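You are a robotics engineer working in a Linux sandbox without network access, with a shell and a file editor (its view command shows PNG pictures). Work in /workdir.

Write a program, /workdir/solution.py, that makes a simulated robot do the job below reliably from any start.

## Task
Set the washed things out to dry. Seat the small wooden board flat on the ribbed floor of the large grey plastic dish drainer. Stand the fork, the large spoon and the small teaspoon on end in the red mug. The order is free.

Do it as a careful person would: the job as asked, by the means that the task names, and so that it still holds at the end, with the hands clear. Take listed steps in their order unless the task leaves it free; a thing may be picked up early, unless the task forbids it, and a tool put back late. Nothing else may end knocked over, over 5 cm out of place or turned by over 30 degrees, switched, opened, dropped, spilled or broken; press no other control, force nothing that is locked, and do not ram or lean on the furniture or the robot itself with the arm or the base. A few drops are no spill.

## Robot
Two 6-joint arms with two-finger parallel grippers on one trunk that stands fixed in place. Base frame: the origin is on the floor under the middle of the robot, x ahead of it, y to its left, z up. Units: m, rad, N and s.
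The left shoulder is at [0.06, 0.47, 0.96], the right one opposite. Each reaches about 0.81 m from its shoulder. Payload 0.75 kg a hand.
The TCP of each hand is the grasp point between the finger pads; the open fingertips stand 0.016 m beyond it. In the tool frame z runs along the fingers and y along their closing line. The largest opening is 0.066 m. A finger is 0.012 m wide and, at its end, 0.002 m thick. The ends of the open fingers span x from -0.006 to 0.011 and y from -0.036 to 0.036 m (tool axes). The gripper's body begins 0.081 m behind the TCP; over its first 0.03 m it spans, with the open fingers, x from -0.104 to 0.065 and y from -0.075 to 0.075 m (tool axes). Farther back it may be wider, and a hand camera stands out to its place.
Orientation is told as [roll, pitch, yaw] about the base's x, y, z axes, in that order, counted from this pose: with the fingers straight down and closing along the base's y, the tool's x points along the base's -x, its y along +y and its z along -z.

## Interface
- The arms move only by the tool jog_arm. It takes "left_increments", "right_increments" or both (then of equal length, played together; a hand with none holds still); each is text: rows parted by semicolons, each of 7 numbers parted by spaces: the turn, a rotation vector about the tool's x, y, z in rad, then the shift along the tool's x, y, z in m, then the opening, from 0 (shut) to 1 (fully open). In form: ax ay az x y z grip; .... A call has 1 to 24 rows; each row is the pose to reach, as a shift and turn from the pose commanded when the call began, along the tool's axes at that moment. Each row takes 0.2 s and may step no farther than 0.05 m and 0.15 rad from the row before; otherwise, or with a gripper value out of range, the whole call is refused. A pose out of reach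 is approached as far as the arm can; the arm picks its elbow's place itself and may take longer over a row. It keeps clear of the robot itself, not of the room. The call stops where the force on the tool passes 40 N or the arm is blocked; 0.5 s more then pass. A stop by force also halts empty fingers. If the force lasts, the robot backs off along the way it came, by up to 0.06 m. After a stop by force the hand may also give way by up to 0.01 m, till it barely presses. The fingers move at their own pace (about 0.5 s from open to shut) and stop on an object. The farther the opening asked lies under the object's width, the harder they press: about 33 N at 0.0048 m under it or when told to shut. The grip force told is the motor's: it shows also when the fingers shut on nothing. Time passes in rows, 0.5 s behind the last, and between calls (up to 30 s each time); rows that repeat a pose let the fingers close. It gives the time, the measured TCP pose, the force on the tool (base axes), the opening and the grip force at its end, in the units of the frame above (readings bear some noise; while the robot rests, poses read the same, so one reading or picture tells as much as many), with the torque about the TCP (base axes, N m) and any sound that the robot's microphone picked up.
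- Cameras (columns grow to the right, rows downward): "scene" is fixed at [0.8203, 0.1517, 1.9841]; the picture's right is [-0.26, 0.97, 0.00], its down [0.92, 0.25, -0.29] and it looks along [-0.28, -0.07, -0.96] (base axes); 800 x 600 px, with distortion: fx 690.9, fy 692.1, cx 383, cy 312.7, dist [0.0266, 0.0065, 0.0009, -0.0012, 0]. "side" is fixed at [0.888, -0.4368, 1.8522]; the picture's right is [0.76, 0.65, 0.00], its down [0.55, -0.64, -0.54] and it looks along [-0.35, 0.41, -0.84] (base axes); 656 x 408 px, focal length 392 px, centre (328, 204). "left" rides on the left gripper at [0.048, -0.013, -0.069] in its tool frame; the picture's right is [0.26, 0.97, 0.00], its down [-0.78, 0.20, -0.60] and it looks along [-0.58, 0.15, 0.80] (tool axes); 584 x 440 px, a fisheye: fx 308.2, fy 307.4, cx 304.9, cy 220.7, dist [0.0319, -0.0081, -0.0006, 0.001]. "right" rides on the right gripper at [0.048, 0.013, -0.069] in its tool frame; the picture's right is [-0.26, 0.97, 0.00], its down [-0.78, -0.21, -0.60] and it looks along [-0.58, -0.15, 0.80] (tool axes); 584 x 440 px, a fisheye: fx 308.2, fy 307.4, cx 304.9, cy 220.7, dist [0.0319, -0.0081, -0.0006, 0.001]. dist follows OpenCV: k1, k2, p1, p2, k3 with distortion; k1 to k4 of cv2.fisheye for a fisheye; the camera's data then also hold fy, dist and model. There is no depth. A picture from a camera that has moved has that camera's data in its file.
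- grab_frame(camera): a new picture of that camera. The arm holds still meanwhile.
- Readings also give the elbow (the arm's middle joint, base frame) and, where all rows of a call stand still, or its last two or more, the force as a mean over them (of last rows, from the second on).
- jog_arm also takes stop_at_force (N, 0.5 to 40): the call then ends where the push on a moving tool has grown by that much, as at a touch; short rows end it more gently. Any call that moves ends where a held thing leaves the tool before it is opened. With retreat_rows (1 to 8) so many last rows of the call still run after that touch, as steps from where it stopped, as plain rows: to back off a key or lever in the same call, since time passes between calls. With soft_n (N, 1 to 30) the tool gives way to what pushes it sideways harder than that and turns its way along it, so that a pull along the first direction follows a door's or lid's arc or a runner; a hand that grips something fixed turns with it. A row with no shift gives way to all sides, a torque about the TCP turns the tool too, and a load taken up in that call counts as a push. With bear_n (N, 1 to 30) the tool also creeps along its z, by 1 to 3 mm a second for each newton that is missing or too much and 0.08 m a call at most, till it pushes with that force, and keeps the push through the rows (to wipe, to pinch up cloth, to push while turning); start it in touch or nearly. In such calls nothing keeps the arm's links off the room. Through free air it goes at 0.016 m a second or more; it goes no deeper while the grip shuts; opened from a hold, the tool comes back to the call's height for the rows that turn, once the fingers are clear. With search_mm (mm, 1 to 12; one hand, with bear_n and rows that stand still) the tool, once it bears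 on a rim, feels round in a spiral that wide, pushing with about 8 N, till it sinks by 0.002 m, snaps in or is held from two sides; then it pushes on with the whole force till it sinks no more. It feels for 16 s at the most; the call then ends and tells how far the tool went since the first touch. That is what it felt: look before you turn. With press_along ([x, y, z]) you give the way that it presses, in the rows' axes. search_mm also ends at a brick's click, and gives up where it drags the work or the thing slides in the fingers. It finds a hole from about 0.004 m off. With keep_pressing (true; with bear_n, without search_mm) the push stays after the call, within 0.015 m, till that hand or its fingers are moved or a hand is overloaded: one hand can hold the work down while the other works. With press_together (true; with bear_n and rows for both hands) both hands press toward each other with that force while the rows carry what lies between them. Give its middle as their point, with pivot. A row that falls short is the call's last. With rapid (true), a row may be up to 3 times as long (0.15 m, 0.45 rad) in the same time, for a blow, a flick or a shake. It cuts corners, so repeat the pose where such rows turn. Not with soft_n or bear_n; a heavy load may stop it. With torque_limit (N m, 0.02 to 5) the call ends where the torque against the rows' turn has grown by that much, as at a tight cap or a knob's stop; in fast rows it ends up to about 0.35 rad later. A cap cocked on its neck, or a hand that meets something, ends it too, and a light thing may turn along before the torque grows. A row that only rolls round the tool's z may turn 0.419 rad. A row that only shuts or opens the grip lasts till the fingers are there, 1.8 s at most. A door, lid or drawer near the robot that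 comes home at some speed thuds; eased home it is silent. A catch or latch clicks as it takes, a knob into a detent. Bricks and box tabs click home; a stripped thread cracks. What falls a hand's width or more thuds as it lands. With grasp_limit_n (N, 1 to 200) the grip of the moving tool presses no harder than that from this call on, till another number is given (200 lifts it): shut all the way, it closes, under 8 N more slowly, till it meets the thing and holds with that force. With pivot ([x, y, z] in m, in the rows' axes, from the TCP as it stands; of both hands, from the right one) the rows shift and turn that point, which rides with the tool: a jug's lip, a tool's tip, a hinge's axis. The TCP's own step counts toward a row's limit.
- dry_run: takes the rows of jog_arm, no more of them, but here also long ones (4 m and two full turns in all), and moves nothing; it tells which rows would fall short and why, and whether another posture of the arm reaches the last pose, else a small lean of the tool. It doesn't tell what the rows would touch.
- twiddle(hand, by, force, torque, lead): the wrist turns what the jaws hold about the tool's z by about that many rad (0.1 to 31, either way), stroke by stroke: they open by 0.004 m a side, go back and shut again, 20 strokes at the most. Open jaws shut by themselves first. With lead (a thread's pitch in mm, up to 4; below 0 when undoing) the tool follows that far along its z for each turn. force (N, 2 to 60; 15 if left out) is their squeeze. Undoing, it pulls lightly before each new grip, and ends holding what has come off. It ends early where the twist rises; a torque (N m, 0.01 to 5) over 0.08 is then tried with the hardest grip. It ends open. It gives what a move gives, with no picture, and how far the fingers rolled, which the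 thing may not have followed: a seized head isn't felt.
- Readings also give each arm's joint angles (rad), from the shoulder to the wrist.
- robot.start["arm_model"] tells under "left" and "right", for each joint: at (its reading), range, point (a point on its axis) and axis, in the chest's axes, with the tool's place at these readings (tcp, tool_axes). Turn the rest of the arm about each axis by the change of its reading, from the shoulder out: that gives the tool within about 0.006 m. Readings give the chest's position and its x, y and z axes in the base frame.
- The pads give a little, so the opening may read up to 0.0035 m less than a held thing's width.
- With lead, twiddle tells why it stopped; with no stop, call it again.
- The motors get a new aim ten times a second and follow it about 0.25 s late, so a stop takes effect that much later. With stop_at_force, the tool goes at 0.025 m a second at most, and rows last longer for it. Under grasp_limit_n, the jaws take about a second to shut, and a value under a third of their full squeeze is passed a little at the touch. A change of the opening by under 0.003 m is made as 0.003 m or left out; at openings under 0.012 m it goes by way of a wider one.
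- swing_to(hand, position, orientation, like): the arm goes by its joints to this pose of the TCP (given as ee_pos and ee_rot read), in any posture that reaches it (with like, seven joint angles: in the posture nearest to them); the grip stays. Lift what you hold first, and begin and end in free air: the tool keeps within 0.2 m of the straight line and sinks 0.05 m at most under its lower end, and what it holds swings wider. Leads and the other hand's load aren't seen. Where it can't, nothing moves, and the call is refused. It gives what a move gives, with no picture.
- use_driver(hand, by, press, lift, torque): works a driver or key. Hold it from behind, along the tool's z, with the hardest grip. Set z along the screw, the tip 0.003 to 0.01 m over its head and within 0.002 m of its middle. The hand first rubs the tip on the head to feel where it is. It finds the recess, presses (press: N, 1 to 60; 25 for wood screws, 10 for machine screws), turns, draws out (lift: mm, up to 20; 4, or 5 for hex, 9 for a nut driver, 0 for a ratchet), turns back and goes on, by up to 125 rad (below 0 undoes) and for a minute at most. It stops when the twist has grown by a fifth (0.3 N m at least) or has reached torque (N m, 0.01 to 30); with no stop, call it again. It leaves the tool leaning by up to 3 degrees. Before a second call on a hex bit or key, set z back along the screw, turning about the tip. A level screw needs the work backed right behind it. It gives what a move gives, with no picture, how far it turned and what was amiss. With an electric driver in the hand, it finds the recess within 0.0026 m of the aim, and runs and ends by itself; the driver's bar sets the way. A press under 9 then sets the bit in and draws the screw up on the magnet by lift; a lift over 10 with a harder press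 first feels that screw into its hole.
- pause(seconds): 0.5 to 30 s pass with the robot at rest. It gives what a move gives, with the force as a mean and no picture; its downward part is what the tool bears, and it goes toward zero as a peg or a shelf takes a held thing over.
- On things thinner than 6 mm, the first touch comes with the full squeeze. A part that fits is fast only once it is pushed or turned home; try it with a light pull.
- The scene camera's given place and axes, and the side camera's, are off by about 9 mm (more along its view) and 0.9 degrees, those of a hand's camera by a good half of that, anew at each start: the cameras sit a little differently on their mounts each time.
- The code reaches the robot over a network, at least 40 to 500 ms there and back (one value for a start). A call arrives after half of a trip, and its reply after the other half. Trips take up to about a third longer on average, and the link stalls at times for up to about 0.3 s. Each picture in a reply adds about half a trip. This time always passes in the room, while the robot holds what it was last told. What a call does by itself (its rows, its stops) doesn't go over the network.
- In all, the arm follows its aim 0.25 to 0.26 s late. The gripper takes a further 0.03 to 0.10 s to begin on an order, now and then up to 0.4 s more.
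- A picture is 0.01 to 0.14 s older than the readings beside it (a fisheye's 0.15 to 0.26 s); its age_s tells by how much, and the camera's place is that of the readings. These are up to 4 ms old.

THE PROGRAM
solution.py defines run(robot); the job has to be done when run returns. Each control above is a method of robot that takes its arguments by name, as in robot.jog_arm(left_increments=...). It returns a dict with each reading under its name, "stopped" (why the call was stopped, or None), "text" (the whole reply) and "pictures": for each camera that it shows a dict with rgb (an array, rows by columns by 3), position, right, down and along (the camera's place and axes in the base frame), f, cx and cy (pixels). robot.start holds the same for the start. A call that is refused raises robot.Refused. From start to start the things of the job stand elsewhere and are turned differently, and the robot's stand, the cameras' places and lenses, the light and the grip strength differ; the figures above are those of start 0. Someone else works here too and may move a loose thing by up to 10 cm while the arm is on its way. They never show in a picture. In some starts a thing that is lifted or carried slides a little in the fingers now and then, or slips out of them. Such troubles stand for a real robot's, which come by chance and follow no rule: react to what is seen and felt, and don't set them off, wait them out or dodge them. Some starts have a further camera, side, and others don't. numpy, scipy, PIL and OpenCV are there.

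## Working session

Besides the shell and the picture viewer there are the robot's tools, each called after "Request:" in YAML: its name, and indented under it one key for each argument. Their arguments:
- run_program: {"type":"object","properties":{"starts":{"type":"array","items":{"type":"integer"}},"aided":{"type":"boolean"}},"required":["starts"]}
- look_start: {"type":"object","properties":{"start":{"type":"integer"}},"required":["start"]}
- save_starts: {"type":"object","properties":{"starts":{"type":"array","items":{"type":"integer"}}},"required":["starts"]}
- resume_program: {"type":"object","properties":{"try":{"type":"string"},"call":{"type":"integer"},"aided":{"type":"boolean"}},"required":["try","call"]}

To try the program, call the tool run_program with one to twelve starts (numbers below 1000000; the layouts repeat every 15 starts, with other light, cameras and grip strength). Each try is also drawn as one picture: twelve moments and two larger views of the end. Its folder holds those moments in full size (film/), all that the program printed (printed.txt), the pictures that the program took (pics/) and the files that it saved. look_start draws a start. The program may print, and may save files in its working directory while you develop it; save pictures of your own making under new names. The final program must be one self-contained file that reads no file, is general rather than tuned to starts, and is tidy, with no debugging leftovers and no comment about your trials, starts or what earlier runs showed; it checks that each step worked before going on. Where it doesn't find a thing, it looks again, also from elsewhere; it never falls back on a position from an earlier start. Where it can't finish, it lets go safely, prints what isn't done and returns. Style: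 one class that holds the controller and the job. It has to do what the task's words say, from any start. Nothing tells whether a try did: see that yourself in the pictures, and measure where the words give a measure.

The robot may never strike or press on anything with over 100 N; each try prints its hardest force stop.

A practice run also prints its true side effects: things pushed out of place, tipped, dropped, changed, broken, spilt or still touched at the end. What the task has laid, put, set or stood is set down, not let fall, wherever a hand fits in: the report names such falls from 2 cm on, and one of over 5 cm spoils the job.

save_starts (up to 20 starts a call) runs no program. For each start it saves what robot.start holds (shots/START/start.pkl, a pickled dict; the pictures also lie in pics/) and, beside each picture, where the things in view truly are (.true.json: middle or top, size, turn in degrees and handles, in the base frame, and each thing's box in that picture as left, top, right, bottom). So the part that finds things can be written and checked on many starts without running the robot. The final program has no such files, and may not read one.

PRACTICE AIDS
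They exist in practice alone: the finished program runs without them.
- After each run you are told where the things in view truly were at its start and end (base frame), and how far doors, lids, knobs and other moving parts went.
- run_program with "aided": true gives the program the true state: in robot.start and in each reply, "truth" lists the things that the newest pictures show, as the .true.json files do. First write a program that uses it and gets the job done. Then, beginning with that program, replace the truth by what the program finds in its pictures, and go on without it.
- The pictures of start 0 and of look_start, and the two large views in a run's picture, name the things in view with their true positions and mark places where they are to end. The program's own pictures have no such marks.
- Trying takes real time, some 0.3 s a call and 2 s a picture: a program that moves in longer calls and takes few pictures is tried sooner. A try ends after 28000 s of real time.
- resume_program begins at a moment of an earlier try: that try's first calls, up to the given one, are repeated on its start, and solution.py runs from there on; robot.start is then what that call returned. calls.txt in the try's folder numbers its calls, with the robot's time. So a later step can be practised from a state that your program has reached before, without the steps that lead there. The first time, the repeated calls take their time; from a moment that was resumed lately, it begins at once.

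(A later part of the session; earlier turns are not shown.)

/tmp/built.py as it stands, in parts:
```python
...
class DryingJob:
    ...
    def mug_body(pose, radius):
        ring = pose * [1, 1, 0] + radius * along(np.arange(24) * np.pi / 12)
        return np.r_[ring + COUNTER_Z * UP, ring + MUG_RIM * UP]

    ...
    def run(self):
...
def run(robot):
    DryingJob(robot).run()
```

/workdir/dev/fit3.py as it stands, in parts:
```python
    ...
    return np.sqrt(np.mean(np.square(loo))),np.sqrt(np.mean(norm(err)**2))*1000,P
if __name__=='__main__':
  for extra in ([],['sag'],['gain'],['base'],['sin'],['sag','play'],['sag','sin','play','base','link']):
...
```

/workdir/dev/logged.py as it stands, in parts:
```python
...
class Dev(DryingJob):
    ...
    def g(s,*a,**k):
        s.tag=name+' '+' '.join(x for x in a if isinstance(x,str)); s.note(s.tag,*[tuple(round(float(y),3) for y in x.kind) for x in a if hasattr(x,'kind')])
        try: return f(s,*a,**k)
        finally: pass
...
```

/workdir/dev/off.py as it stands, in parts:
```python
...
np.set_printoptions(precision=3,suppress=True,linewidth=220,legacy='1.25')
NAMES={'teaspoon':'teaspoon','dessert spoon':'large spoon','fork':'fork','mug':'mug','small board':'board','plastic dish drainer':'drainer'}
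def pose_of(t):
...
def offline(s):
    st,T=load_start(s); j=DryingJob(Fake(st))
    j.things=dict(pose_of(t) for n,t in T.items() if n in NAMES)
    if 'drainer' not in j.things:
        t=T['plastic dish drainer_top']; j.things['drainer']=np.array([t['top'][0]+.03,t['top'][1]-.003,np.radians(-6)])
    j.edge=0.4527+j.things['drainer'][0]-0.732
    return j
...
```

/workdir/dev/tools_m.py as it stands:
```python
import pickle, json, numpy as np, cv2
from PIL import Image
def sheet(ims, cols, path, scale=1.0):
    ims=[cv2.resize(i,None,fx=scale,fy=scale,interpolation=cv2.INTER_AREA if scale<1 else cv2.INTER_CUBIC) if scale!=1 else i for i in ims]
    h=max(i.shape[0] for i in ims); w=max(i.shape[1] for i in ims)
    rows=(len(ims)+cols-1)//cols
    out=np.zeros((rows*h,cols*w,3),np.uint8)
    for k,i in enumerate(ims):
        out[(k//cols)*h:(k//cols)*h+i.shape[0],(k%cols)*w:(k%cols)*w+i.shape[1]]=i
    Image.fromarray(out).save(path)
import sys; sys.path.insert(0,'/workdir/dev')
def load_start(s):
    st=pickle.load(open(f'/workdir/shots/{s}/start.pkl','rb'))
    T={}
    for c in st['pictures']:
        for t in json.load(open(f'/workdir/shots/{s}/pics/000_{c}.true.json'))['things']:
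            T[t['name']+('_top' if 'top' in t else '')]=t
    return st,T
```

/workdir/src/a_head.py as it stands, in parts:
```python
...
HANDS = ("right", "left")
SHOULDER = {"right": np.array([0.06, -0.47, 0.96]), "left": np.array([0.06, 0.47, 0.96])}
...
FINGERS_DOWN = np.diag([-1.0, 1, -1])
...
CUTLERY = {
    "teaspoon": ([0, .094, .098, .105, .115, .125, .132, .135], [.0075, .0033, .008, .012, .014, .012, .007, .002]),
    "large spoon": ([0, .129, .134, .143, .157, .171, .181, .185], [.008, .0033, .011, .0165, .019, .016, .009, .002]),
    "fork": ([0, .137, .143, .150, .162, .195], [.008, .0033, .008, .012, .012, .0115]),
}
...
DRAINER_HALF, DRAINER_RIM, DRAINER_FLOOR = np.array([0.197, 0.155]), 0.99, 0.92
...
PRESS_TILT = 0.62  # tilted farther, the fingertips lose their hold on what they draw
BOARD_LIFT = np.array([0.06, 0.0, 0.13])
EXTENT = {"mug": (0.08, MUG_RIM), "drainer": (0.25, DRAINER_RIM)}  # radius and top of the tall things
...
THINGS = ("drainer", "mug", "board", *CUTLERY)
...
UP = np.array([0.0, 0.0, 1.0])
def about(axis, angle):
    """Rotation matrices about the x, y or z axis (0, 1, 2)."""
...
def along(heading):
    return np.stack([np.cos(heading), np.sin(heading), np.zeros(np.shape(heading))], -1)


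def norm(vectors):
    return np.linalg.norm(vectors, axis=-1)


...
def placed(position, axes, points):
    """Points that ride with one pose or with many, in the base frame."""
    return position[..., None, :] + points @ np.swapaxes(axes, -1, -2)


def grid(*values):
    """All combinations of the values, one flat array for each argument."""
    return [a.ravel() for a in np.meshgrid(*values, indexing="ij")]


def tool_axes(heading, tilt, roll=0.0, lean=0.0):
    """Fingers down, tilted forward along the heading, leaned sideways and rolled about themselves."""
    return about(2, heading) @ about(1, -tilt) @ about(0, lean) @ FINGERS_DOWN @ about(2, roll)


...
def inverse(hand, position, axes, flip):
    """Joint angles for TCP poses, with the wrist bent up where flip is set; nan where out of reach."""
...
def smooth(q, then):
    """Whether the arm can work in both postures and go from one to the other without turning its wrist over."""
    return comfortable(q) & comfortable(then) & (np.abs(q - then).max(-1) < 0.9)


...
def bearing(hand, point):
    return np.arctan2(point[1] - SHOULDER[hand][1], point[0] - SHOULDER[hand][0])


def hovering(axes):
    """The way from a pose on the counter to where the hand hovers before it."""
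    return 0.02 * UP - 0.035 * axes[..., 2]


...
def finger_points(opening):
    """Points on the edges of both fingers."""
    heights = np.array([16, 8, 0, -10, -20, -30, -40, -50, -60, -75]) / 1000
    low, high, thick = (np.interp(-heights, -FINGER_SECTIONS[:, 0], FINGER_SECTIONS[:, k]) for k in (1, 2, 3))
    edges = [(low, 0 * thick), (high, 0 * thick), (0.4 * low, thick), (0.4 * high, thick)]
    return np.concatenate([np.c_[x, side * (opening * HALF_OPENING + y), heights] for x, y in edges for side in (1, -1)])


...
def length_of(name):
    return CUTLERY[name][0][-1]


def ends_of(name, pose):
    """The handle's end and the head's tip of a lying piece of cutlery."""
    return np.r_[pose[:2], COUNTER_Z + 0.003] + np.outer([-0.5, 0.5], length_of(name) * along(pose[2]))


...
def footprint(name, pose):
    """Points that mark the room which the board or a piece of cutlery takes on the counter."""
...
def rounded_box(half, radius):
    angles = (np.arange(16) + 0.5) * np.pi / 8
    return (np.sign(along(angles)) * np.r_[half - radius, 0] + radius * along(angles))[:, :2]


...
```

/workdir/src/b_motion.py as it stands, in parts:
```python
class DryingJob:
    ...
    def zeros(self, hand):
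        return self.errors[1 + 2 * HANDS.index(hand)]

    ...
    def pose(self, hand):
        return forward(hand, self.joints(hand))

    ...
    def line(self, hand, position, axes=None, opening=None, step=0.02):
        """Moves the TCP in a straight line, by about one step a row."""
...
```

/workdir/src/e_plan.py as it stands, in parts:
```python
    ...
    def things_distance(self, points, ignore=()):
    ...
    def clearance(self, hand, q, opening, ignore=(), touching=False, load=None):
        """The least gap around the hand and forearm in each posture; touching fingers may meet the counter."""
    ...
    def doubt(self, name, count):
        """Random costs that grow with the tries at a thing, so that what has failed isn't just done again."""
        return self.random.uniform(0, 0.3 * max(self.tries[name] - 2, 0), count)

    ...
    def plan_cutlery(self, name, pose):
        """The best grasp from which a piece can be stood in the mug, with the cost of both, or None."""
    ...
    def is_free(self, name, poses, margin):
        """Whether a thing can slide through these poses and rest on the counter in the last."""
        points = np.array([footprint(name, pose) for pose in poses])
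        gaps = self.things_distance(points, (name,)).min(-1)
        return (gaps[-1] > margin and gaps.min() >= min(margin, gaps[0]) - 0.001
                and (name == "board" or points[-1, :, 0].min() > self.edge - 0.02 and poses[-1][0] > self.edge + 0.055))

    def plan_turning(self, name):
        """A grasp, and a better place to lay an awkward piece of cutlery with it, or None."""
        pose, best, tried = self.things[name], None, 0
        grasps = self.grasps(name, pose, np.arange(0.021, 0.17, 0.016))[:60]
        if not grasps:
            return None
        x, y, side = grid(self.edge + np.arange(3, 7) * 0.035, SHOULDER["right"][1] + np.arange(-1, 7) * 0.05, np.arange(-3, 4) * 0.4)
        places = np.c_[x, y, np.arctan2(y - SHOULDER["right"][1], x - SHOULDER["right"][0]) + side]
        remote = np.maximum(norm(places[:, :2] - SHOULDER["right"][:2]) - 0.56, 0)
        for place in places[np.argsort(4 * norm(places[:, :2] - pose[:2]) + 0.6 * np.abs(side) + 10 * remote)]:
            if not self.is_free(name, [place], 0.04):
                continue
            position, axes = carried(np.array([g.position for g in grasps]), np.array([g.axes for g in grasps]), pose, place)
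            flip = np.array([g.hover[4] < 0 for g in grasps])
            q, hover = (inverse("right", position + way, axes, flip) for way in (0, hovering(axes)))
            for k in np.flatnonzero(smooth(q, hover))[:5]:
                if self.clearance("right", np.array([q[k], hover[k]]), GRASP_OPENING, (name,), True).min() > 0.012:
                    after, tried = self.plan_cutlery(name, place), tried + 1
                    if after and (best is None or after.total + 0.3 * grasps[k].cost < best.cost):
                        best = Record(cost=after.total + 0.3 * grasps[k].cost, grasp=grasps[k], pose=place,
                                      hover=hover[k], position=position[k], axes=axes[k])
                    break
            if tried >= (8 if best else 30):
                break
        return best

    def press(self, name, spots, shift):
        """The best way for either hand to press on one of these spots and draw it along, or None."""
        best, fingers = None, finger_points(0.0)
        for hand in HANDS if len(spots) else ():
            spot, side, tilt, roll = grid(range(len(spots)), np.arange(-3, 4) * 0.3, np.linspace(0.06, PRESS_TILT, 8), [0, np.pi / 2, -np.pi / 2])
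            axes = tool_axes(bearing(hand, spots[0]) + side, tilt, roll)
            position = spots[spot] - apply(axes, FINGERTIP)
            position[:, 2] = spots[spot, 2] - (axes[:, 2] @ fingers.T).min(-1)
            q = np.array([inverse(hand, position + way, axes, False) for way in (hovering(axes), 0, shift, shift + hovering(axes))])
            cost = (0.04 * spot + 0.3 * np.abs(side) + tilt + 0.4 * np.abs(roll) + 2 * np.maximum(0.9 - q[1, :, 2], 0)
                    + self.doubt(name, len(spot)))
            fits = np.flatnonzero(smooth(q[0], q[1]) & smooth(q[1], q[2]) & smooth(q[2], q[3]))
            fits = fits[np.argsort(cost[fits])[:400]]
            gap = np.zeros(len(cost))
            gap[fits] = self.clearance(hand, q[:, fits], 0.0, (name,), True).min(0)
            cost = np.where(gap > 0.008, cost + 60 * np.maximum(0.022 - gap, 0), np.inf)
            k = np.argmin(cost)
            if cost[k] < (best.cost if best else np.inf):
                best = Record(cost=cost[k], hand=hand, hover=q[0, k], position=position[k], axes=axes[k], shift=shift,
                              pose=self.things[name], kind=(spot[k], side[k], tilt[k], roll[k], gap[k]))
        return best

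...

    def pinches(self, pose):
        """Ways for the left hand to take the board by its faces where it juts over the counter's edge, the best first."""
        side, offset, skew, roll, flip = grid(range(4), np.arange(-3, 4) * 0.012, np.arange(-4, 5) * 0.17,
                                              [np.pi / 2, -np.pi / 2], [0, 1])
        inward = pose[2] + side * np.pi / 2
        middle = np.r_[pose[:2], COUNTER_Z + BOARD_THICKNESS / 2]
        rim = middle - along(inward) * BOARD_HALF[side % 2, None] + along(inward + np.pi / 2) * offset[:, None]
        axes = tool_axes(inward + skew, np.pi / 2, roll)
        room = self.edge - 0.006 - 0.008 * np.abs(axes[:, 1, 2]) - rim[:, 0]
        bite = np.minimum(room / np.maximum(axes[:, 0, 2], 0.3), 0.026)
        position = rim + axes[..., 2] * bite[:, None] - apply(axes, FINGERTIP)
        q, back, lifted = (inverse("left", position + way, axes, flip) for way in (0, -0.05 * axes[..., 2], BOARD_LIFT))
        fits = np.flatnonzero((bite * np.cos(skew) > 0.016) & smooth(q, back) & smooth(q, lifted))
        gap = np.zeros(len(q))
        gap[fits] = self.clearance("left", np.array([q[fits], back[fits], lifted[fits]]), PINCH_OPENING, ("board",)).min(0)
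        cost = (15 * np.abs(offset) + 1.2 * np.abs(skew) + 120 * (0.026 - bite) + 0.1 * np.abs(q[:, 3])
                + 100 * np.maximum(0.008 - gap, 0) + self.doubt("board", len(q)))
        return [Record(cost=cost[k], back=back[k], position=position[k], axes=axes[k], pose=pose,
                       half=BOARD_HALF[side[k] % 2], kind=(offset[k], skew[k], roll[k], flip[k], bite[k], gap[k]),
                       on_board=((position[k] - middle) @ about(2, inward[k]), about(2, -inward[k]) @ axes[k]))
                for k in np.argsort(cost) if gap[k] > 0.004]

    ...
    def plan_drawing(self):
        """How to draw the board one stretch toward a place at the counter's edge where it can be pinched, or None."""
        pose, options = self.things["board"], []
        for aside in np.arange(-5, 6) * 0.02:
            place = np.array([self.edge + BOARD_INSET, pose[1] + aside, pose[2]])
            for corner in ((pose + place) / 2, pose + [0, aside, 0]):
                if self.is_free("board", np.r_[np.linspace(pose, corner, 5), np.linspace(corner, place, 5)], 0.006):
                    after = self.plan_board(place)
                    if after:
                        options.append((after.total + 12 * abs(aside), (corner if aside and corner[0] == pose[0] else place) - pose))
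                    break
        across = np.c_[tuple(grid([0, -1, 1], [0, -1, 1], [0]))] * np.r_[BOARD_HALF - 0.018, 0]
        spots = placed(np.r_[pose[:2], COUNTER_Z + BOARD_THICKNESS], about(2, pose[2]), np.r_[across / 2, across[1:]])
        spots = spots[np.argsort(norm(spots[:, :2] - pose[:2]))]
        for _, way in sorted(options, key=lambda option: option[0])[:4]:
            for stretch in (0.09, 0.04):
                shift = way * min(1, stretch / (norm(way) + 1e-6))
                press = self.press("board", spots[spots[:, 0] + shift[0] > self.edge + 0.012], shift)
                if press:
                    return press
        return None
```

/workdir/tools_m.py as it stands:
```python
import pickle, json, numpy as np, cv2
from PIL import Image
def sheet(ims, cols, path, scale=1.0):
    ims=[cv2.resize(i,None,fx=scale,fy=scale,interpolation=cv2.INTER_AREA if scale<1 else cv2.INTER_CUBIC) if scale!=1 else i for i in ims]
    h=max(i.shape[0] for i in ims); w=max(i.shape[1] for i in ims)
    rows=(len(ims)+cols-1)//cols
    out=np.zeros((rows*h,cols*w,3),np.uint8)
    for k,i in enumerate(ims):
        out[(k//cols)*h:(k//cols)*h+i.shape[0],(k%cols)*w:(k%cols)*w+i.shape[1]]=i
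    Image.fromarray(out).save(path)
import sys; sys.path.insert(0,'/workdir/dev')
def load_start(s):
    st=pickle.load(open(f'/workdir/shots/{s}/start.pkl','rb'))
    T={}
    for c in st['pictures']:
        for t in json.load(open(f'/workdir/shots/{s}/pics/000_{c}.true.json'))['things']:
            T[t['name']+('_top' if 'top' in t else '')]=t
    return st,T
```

```bash
cd /workdir && cat > dev/sim.py <<'E'
"ideal kinematic executor: tests the planner's completeness"
import os; os.environ['OMP_NUM_THREADS']=os.environ['OPENBLAS_NUM_THREADS']='1'
import tools_m,sys
from off import *
class Sim(DryingJob):
    def __init__(s,things,edge):
        super().__init__(Record(start={})); s.q={h:inverse(h,SHOULDER[h]+[.27,0,.18],FINGERS_DOWN,False) for h in HANDS}
        s.things={k:v.copy() for k,v in things.items()}; s.edge=edge; s.notes=[]; s.w=dict.fromkeys(HANDS,.066); s.steps=[]
    def read_joints(s,h): return s.q[h]
    def swing(s,h,q): s.q[h]=q
    def follow(s,h,path,opening): s.q[h]=path[-1]; s.opening[h]=opening; s.w[h]=max(opening*.066,.012)
    def grip(s,h,o): s.opening[h]=o; s.w[h]=max(o*.066,.012)
    def bear(s,h,f,shifts,ops): s.line(h,s.pose(h)[0]+shifts[-1],None,ops[-1])
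    def width(s,h): return s.w[h]
    def calibrate(s): pass
    def survey(s): pass
    def confirm(s,*a): pass
    def mug_stands_at(s,p): return True
    def check_hold(s): pass
    def note(s,*a):
        if not a[0].startswith(' '): s.notes.append(' '.join(map(str,a)))
    def probe(s,*a): pass
    def take(s,n,g): s.steps.append('take %s %s'%(n[:5],np.round(g.kind,2).tolist())); super().take(n,g)
    def put_down(s,p): s.steps.append('put'); super().put_down(p)
    def draw(s,n,p): s.steps.append('draw %s %s %s'%(n[:5],p.hand[0],(p.shift[:2]*100).round())); super().draw(n,p)
    def stand(s): s.steps.append('stand'); super().stand()
    def lay(s): s.steps.append('lay'); super().lay(); s.seated=1
def layout(k):
    if k<15:
        j=offline(k); return j.things,j.edge
    r=np.random.default_rng(k); off=np.array([r.choice([0,0,0,0,0,.05]),r.choice([0,0,0,.05,.05,-.1,-.05]),0]); edge=.4527+off[0]
    j=Sim({'drainer':np.array([.732,.312,-.105])+off},edge)
    box={'mug':(.49,.66,-.24,-.14),'board':(.52,.59,0,.05),'large spoon':(.52,.64,-.16,-.09),'teaspoon':(.5,.63,-.38,-.29),'fork':(.49,.65,-.55,-.33)}
    def ok(n,p):
        if n=='mug': pts=np.r_[j.mug_body(p,.04),j.mug_body(p+.055*along(p[2]),.012)]
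        else: pts=footprint(n,p)
        return j.things_distance(pts,(n,)).min()>.006 and p[0]>edge+.036 and pts[:,0].min()>edge-.035
    for n,b in box.items():
        for t in range(2000):
            p=np.array([r.uniform(*b[:2]),r.uniform(*b[2:]),r.uniform(-np.pi,np.pi)])+off
            if ok(n,p): break
        else: return layout(k+100000)
        j.things[n]=p
    if k%100000>=1000:
        n=r.choice(list(box))
        for t in range(2000):
            p=j.things[n]+r.uniform(.05,.1)*along(r.uniform(0,6.3))
            if ok(n,p) and norm((p-SHOULDER['right' if n!='board' else 'left'])[:2])<.76: j.things[n]=p; break
    return j.things,edge
def one(k):
    T,e=layout(k); j=Sim(T,e); t=time.process_time(); j.run()
    left=[n for n in j.things if n not in EXTENT]
    return k,left,j.steps,j.notes,time.process_time()-t
def show(k,path=None):
    T,e=layout(k) if np.isscalar(k) else k; im=np.full((330,500,3),30,np.uint8)
    px=lambda p:np.c_[(.3-p[:,1])*500,(.95-p[:,0])*500].astype(np.int32)
    cv2.line(im,*px(np.array([[e,.3],[e,-.7]])),(200,200,200))
    for r in (.6,.7):
        for h in HANDS: cv2.circle(im,px(SHOULDER[h][None])[0],int(r*500),(0,90,0))
    for n,p in T.items():
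        if n=='mug': cv2.circle(im,px(p[None])[0],20,(255,60,60),2); cv2.line(im,*px(np.array([p+.04*along(p[2]),p+.075*along(p[2])])),(255,60,60),4)
        elif n=='drainer': cv2.polylines(im,[px(placed(p*[1,1,0],about(2,p[2]),np.insert(rounded_box(DRAINER_HALF,.03),2,0,1)))],True,(150,150,150))
        else:
            P=px(footprint(n,p)); cv2.fillPoly(im,[cv2.convexHull(P) if n=='board' else np.r_[P[:16],P[:15:-1]]],{'board':(200,150,80),'fork':(120,200,255),'teaspoon':(255,255,120)}.get(n,(255,255,255)))
    cv2.putText(im,str(k) if np.isscalar(k) else '',(5,20),0,.7,(255,255,255)); return im
if __name__=='__main__':
    from multiprocessing import Pool
    ks=eval(sys.argv[1]); R=Pool(2).map(one,ks,1); pickle.dump(R,open('/tmp/sim.pkl','wb'))
    for k,left,steps,notes,t in R:
        if left or notes or len(sys.argv)>2: print(k,left,len(steps),'%.0fs'%t,sorted(set(notes)),[x[:22] for x in steps] if len(sys.argv)>2 else '')
    print('fail',sum(bool(r[1]) for r in R),'of',len(R),'mean steps',np.mean([len(r[2]) for r in R]),'cpu',np.mean([r[4] for r in R]))
E
cp dev/sim.py /tmp/sim_copy.py; time PYTHONPATH=$PYTHONPATH:/workdir python dev/sim.py "range(15)" v
```

```text
0 [] 8 4s [] ['draw board l [-4.  0.]', 'lay', 'take large [1.0, 0.13,', 'stand', 'take teasp [1.0, 0.12,', 'stand', 'take fork [1.0, 0.12, ', 'stand']
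1 [] 8 4s [] ['draw board l [-6.  0.]', 'lay', 'take large [1.0, 0.12,', 'stand', 'take teasp [1.0, 0.12,', 'stand', 'take fork [1.0, 0.12, ', 'stand']
2 ['large spoon'] 8 10s [] ['draw board l [-4.  0.]', 'lay', 'take teasp [1.0, 0.12,', 'put', 'take fork [1.0, 0.12, ', 'stand', 'take teasp [1.0, 0.12,', 'stand']
3 [] 10 6s [] ['draw board l [-8.  0.]', 'lay', 'take large [1.0, 0.17,', 'put', 'take teasp [1.0, 0.12,', 'stand', 'take large [1.0, 0.12,', 'stand', 'take fork [1.0, 0.12, ', 'stand']
4 [] 8 4s [] ['draw board l [-8.  0.]', 'lay', 'take teasp [1.0, 0.12,', 'stand', 'take large [0.0, 0.12,', 'stand', 'take fork [1.0, 0.12, ', 'stand']
5 [] 8 4s [] ['draw board r [-9.  0.]', 'lay', 'take teasp [1.0, 0.12,', 'stand', 'take large [0.0, 0.12,', 'stand', 'take fork [0.0, 0.12, ', 'stand']
6 [] 8 4s [] ['draw board l [-4.  0.]', 'lay', 'take teasp [1.0, 0.12,', 'stand', 'take large [1.0, 0.12,', 'stand', 'take fork [1.0, 0.12, ', 'stand']
7 [] 10 11s [] ['draw board l [-6.  0.]', 'lay', 'take large [1.0, 0.12,', 'stand', 'take teasp [1.0, 0.12,', 'put', 'take teasp [1.0, 0.12,', 'stand', 'take fork [1.0, 0.12, ', 'stand']
8 [] 10 7s [] ['draw board l [-5.  0.]', 'lay', 'take teasp [1.0, 0.1, ', 'put', 'take large [1.0, 0.12,', 'stand', 'take fork [1.0, 0.12, ', 'stand', 'take teasp [1.0, 0.12,', 'stand']
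9 [] 8 4s [] ['draw board l [-3.  0.]', 'lay', 'take teasp [1.0, 0.12,', 'stand', 'take large [1.0, 0.12,', 'stand', 'take fork [1.0, 0.12, ', 'stand']
10 [] 10 10s [] ['draw board l [-5.  0.]', 'lay', 'take large [1.0, 0.12,', 'stand', 'take teasp [1.0, 0.12,', 'put', 'take teasp [1.0, 0.12,', 'stand', 'take fork [1.0, 0.12, ', 'stand']
11 [] 8 4s [] ['draw board l [-4.  0.]', 'lay', 'take large [1.0, 0.12,', 'stand', 'take teasp [1.0, 0.12,', 'stand', 'take fork [1.0, 0.12, ', 'stand']
12 [] 8 4s [] ['draw board l [-9.  0.]', 'lay', 'take large [1.0, 0.12,', 'stand', 'take teasp [1.0, 0.12,', 'stand', 'take fork [1.0, 0.12, ', 'stand']
13 [] 10 11s [] ['draw board l [-4.  0.]', 'lay', 'take large [1.0, 0.12,', 'stand', 'take teasp [1.0, 0.12,', 'put', 'take teasp [1.0, 0.12,', 'stand', 'take fork [1.0, 0.12, ', 'stand']
14 [] 8 3s [] ['draw board l [-4.  0.]', 'lay', 'take teasp [1.0, 0.12,', 'stand', 'take large [0.0, 0.1, ', 'stand', 'take fork [1.0, 0.12, ', 'stand']
fail 1 of 15 mean steps 8.666666666666666 cpu 5.966091316066667
real	0m48.357s
user	1m29.483s
sys	0m0.506s
```

```bash
cd /workdir && export PYTHONPATH=$PYTHONPATH:/workdir; time python dev/sim.py "list(range(100,140))+list(range(1000,1040))" && python - <<'E'
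import tools_m
from sim import *
R=pickle.load(open('/tmp/sim.pkl','rb')); ks=[2]+[r[0] for r in R if r[1]]
sheet([show(k) for k in ks[:20]],4,'pics/a.png',.8)
E
```

```text
Still running in the background as job /tmp/bash_jobs.1000/b77d1c5c7b0d (pid 5326).
```

View /workdir/pics/a.png

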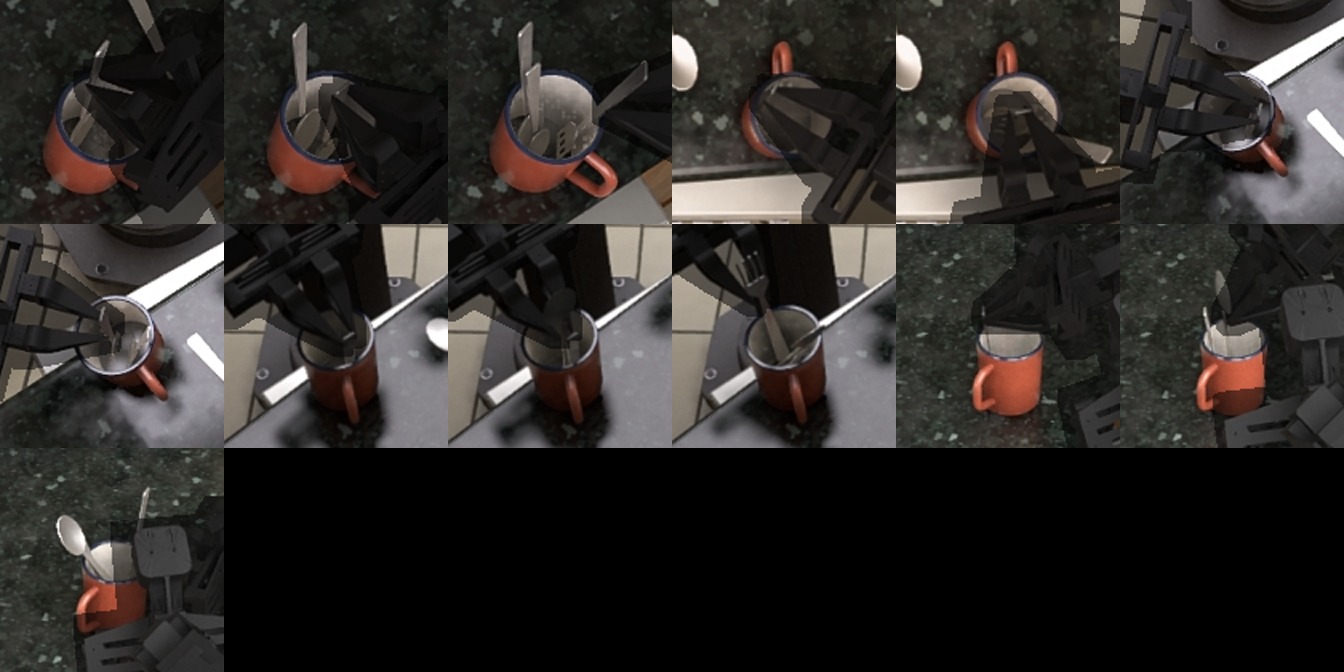

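```bash
cat /tmp/bash_jobs.1000/b77d1c5c7b0d/stdout /tmp/bash_jobs.1000/b77d1c5c7b0d/stderr | cut -c1-200
```

```text
111 ['large spoon'] 8 12s [] 
113 ['large spoon'] 8 6s [] 
114 ['large spoon'] 7 14s [] 
117 ['large spoon'] 8 22s [] 
121 ['large spoon'] 6 3s [] 
122 ['board'] 6 5s [] 
124 ['board'] 7 7s [] 
127 ['large spoon'] 6 7s [] 
128 ['large spoon'] 18 5s [] 
130 ['large spoon'] 6 6s [] 
134 ['large spoon'] 8 7s [] 
135 ['large spoon'] 8 6s [] 
136 ['large spoon'] 18 10s [] 
137 ['large spoon'] 6 5s [] 
1000 ['large spoon'] 6 9s [] 
1001 ['board'] 8 9s [] 
1002 ['large spoon'] 6 5s [] 
1003 ['large spoon'] 6 4s [] 
1004 ['large spoon'] 15 11s [] 
1009 ['large spoon'] 8 9s [] 
1010 ['large spoon'] 9 8s [] 
1017 ['board'] 9 22s [] 
1018 ['board', 'large spoon'] 7 11s [] 
1019 ['large spoon'] 6 4s [] 
1020 ['large spoon'] 10 11s [] 
1022 ['board'] 10 34s [] 
1024 ['large spoon'] 6 6s [] 
1030 ['large spoon'] 7 5s [] 
1031 ['fork'] 20 388s [] 
1033 ['board'] 8 17s [] 
1039 ['large spoon'] 8 12s [] 
fail 31 of 80 mean steps 9.575 cpu 13.369216439937498

real	11m34.499s
user	17m47.068s
sys	0m3.146s
```

View /workdir/pics/a.png

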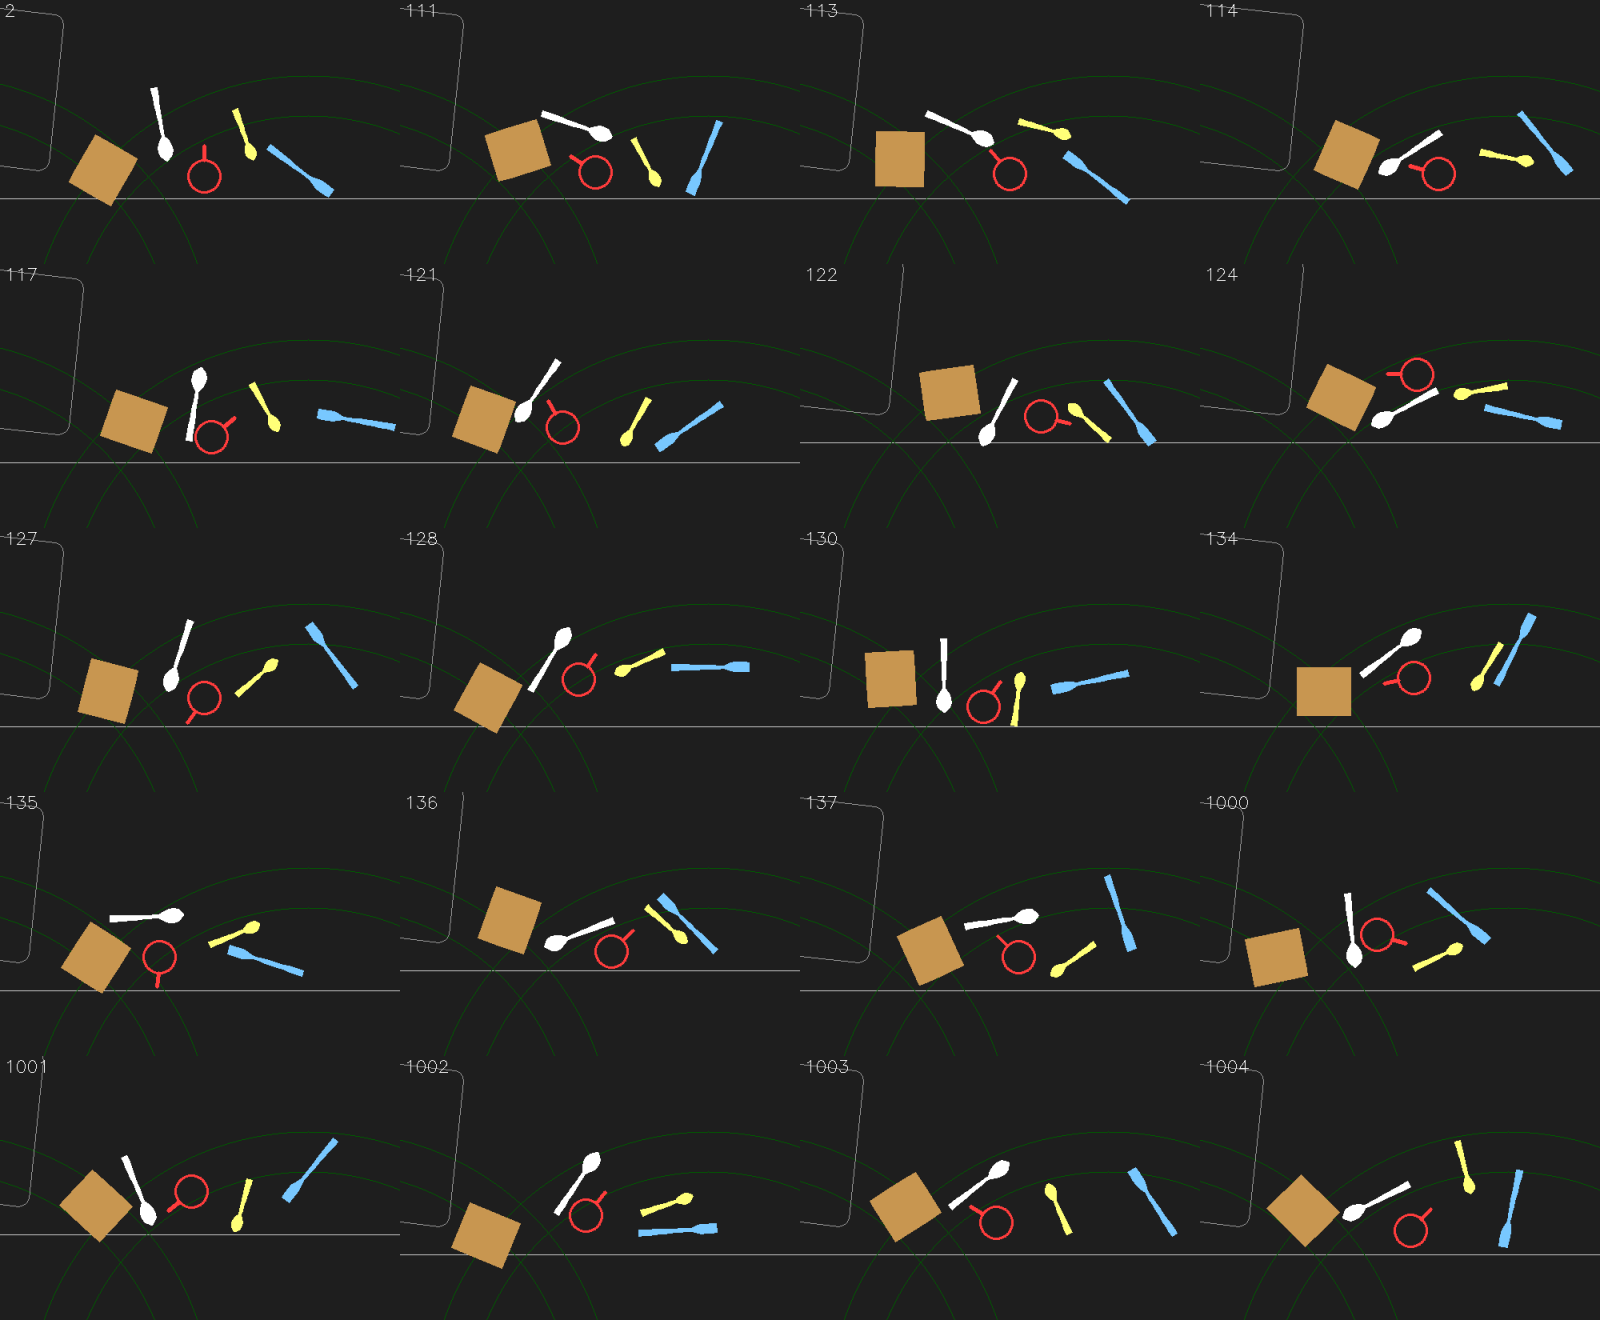

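```bash
cd /workdir && export PYTHONPATH=$PYTHONPATH:/workdir; python - <<'E'
import tools_m
from sim import *
for k in range(15):
    T,e=layout(k); j=Sim(T,e); o=[]
    for n in THINGS[1:]:
        p=T[n]; pts=np.r_[j.mug_body(p,.04),j.mug_body(p+.055*along(p[2]),.012)] if n=='mug' else footprint(n,p)
        o.append('%s d%.2f g%.0f e%.0f'%(n[:3],min(norm((p-SHOULDER[h])[:2]) for h in HANDS),1000*j.things_distance(pts,(n,)).min(),1000*(pts[:,0].min()-e)))
    print(k,' | '.join(o))
sheet([show(k) for k in range(15)],4,'pics/a.png',.8)
E
```

```text
0 mug d0.55 g31 e52 | boa d0.65 g35 e-5 | tea d0.47 g29 e-10 | lar d0.62 g40 e10 | for d0.46 g45 e-32
1 mug d0.54 g39 e4 | boa d0.64 g37 e1 | tea d0.53 g45 e42 | lar d0.59 g42 e-25 | for d0.49 g45 e1
2 mug d0.52 g39 e17 | boa d0.63 g45 e-17 | tea d0.58 g24 e96 | lar d0.69 g45 e95 | for d0.46 g22 e3
3 mug d0.52 g36 e-4 | boa d0.66 g19 e26 | tea d0.59 g45 e97 | lar d0.61 g25 e-7 | for d0.51 g45 e40
4 mug d0.60 g45 e96 | boa d0.63 g45 e37 | tea d0.50 g45 e9 | lar d0.65 g45 e17 | for d0.48 g45 e-12
5 mug d0.46 g45 e3 | boa d0.65 g34 e53 | tea d0.46 g28 e5 | lar d0.61 g37 e49 | for d0.59 g25 e150
6 mug d0.62 g45 e106 | boa d0.65 g18 e6 | tea d0.56 g45 e81 | lar d0.59 g24 e-25 | for d0.48 g45 e1
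7 mug d0.60 g32 e79 | boa d0.63 g30 e14 | tea d0.59 g40 e100 | lar d0.62 g33 e-19 | for d0.45 g45 e-30
8 mug d0.61 g45 e100 | boa d0.61 g41 e8 | tea d0.51 g25 e13 | lar d0.62 g45 e-25 | for d0.46 g27 e-28
9 mug d0.67 g45 e145 | boa d0.60 g45 e-11 | tea d0.49 g45 e-9 | lar d0.62 g45 e-25 | for d0.43 g45 e3
10 mug d0.59 g18 e87 | boa d0.65 g24 e-10 | tea d0.58 g33 e158 | lar d0.59 g22 e-25 | for d0.45 g29 e-30
11 mug d0.57 g38 e10 | boa d0.64 g45 e-16 | tea d0.46 g45 e-6 | lar d0.64 g45 e149 | for d0.47 g45 e-7
12 mug d0.60 g43 e77 | boa d0.65 g16 e37 | tea d0.49 g45 e-10 | lar d0.62 g27 e-25 | for d0.49 g45 e4
13 mug d0.58 g33 e71 | boa d0.64 g31 e-18 | tea d0.56 g43 e110 | lar d0.64 g33 e44 | for d0.56 g45 e74
14 mug d0.64 g45 e96 | boa d0.63 g45 e1 | tea d0.54 g34 e34 | lar d0.67 g45 e-19 | for d0.51 g31 e-28
```

View /workdir/pics/a.png

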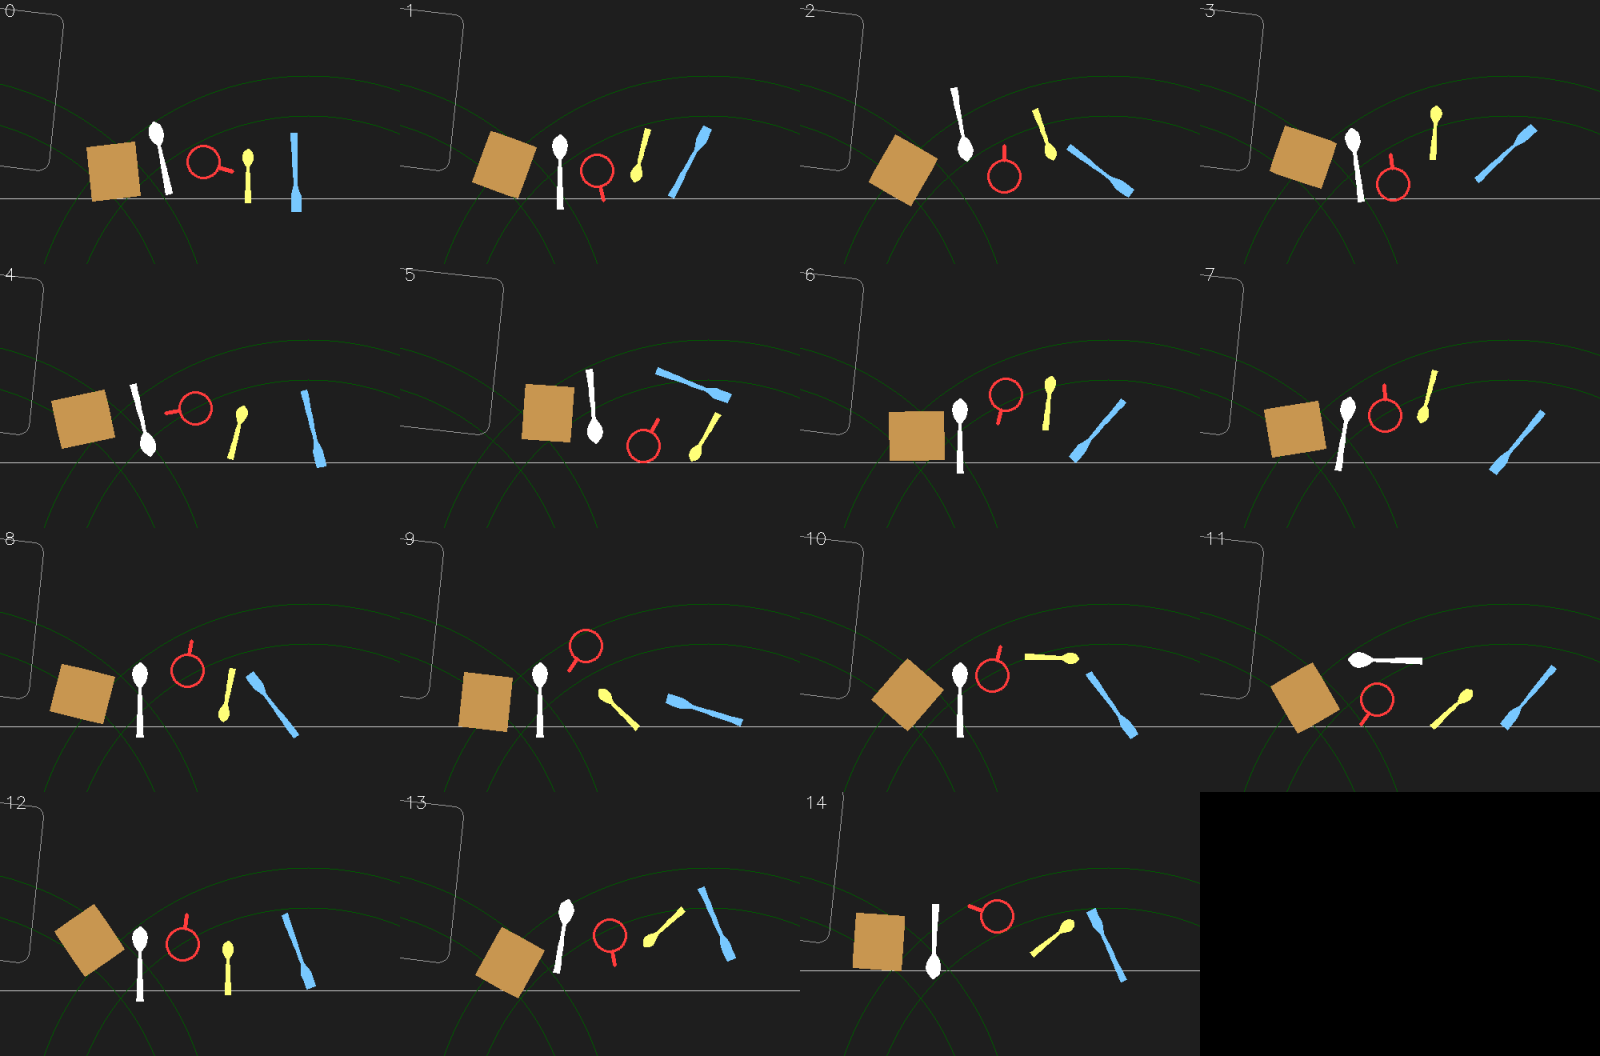

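```bash
cd /workdir && export PYTHONPATH=$PYTHONPATH:/workdir; cat > dev/ed.py <<'E'
def sub(f,a,b,n=1):
    p=f if '/' in f else '/workdir/src/'+f; s=open(p).read(); assert s.count(a)>=1,(f,a); assert n==0 or s.count(a)==n,(f,a,s.count(a)); open(p,'w').write(s.replace(a,b))
def between(f,a,b,new):
    p=f if '/' in f else '/workdir/src/'+f; s=open(p).read(); i=s.index(a); k=s.index(b,i) if b else len(s); open(p,'w').write(s[:i]+new+s[k:])
E
python - <<'E'
import tools_m
from ed import *
between('e_plan.py','    def press(self','    def pinches(','''    def presses(self, name, spots):
        """The ways for either hand to press its shut fingertips on one of these spots, of which the first are best."""
        spot, side, tilt, roll = grid(range(len(spots)), np.arange(-4, 5) * 0.25, np.linspace(0.06, PRESS_TILT, 8), np.arange(-3, 5) * np.pi / 4)
        tips, ways = finger_points(0.0)[::10], []
        for hand in HANDS:
            axes = tool_axes(bearing(hand, spots[0]) + side, tilt, roll)
            corners = tips @ np.swapaxes(axes, 1, 2)
            weights = np.exp(-corners[..., 2:] / 0.001)
            position = spots[spot] - np.sum(weights * corners, 1) / weights.sum(1)
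            q = np.array([inverse(hand, position + way, axes, False) for way in (hovering(axes), 0)])
            fits = np.flatnonzero(smooth(*q))
            gap = np.zeros(len(spot))
            gap[fits] = self.clearance(hand, q[1, fits], 0.0, (name,), True)
            cost = (0.04 * spot + 0.3 * np.abs(side) + tilt + 0.3 * np.abs(roll) + 2 * np.maximum(0.9 - q[1, :, 2], 0)
                    + self.doubt(name, len(spot)))
            fits = gap > PRESS_GAP
            ways.append(Record(hand=hand, position=position[fits], axes=axes[fits], q=q[:, fits], cost=cost[fits], gap=gap[fits],
                               kind=np.c_[spot, side, tilt, roll][fits]))
        return ways

    def drawing(self, name, presses, shift):
        """The best of these presses by which a thing can be drawn so far, or None."""
        best = None
        for way in presses:
            ends = [inverse(way.hand, way.position + end, way.axes, False) for end in (shift / 2, shift, shift + hovering(way.axes))]
            q = np.r_[way.q, ends]
            fits = np.flatnonzero(smooth(q[1:], q[:-1]).all(0) & (way.position[:, 0] + min(shift[0], 0) > self.edge + 0.014))
            fits = fits[np.argsort(way.cost[fits] + 60 * np.maximum(0.022 - way.gap[fits], 0))[:150]]
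            gap = self.clearance(way.hand, q[:, fits], 0.0, (name,), True).min(0)
            for k, cost in zip(fits[gap > PRESS_GAP], (way.cost[fits] + 60 * np.maximum(0.022 - gap, 0))[gap > PRESS_GAP]):
                if best is None or cost < best.cost:
                    best = Record(cost=cost, hand=way.hand, hover=q[0, k], position=way.position[k], axes=way.axes[k], shift=shift,
                                  pose=self.things[name], kind=np.r_[way.kind[k], way.gap[k]])
        return best

    def prospect(self, name, pose):
        """The cost that is left when a piece of cutlery lies at this place."""
        grasp, grasps = self.plan_cutlery(name, pose), self.grasps(name, pose, ANY_REACH)
        return min(grasp.total if grasp else np.inf, 2.5 + 0.3 * grasps[0].cost if grasps else np.inf,
                   5 + 20 * norm((pose - SHOULDER["right"])[:2]) - 20 * min(norm((pose - self.things["mug"])[:2]), 0.16))

    def plan_sliding(self, name):
        """How to slide a piece of cutlery toward where it can be taken, or None."""
        pose, best = self.things[name], None
        stations = length_of(name) * np.array([0.4, 0.3, 0.5, 0.2, 0.85, 0.1, 0.6])
        heights = np.where(stations > CUTLERY[name][0][1], 0.006, 0.002)
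        presses = self.presses(name, ends_of(name, pose)[0] + np.outer(stations, along(pose[2])) + np.outer(heights, UP))
        for distance, heading in product((0.08, 0.04), np.arange(12) * np.pi / 6):
            shift = distance * along(heading)
            press = self.is_free(name, np.linspace(pose, pose + shift, 6), 0.012) and self.drawing(name, presses, shift)
            if press:
                press.cost = self.prospect(name, pose + shift) + 0.3 * press.cost + 5 * distance
                best = press if best is None or press.cost < best.cost else best
        return best

''')
between('e_plan.py','        for _, way in sorted(options, key=lambda option: option[0])[:4]:',None,'''        presses = self.presses("board", spots)
        for _, way in sorted(options, key=lambda option: option[0]):
            for stretch in (0.09, 0.04):
                press = self.drawing("board", presses, way * min(1, stretch / (norm(way) + 1e-6)))
                if press:
                    return press
        return None
''')
sub('e_plan.py','np.arange(0.021, 0.17, 0.016)','ANY_REACH')
sub('a_head.py','BOARD_LIFT =','PRESS_GAP = 0.008\nANY_REACH = np.arange(0.021, 0.17, 0.016)  # grips that do for laying a piece of cutlery elsewhere\nBOARD_LIFT =')
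sub('dev/sim.py',"r=np.random.default_rng(k); off","r=np.random.default_rng(k); real=k>=2000 and k<100000; off")
sub('dev/sim.py',"    box={","    if real: j=Sim(*layout(k%15)); edge=j.edge\n    box={")
sub('dev/sim.py',">.006 and p[0]",">.016 and min(norm((p-SHOULDER[h])[:2]) for h in HANDS)<.69 and p[0]")
sub('dev/sim.py',"    for n,b in box.items():\n","    for n,b in box.items():\n        if real: break\n")
sub('dev/sim.py'," and norm((p-SHOULDER['right' if n!='board' else 'left'])[:2])<.76","")
E
python dev/sim.py "[2,3,11,5]" v;  timeout 560 python dev/sim.py "range(2000,2060)"
```

```text
2 [] 11 7s [] ['draw board l [-4.  0.]', 'lay', 'take teasp [1.0, 0.12,', 'put', 'draw large r [-7.  4.]', 'take large [0.0, 0.12,', 'stand', 'take fork [1.0, 0.12, ', 'stand', 'take teasp [1.0, 0.12,', 'stand']
3 [] 10 6s [] ['draw board l [-8.  0.]', 'lay', 'take large [1.0, 0.17,', 'put', 'take teasp [1.0, 0.12,', 'stand', 'take large [1.0, 0.12,', 'stand', 'take fork [1.0, 0.12, ', 'stand']
11 [] 8 4s [] ['draw board l [-4.  0.]', 'lay', 'take large [1.0, 0.12,', 'stand', 'take teasp [1.0, 0.12,', 'stand', 'take fork [1.0, 0.12, ', 'stand']
5 [] 8 4s [] ['draw board r [-9.  0.]', 'lay', 'take teasp [1.0, 0.12,', 'stand', 'take large [0.0, 0.12,', 'stand', 'take fork [0.0, 0.12, ', 'stand']
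fail 0 of 4 mean steps 9.25 cpu 5.207251199
fail 0 of 60 mean steps 9.133333333333333 cpu 6.132181086899998
```

```bash
cd /workdir && export PYTHONPATH=$PYTHONPATH:/workdir; timeout 570 python dev/sim.py "list(range(100,140))+list(range(1000,1040))" && python - <<'E'
import tools_m
from sim import *
R=pickle.load(open('/tmp/sim.pkl','rb')); ks=[r[0] for r in R if r[1]]
sheet([show(k) for k in ks[:20]],4,'pics/b.png',.8)
E
```

```text
113 ['large spoon'] 8 10s [] 
122 ['board'] 7 15s [] 
124 ['board'] 6 4s [] 
128 ['large spoon'] 18 12s [] 
132 ['board'] 8 9s [] 
134 ['large spoon'] 18 13s [] 
1001 ['board'] 7 16s [] 
1002 ['large spoon'] 6 4s [] 
1003 ['large spoon'] 6 3s [] 
1017 ['board'] 9 26s [] 
1031 ['large spoon'] 6 3s [] 
1033 ['board'] 6 6s [] 
1038 ['large spoon'] 8 6s [] 
fail 13 of 80 mean steps 9.6875 cpu 8.770305909812501
```

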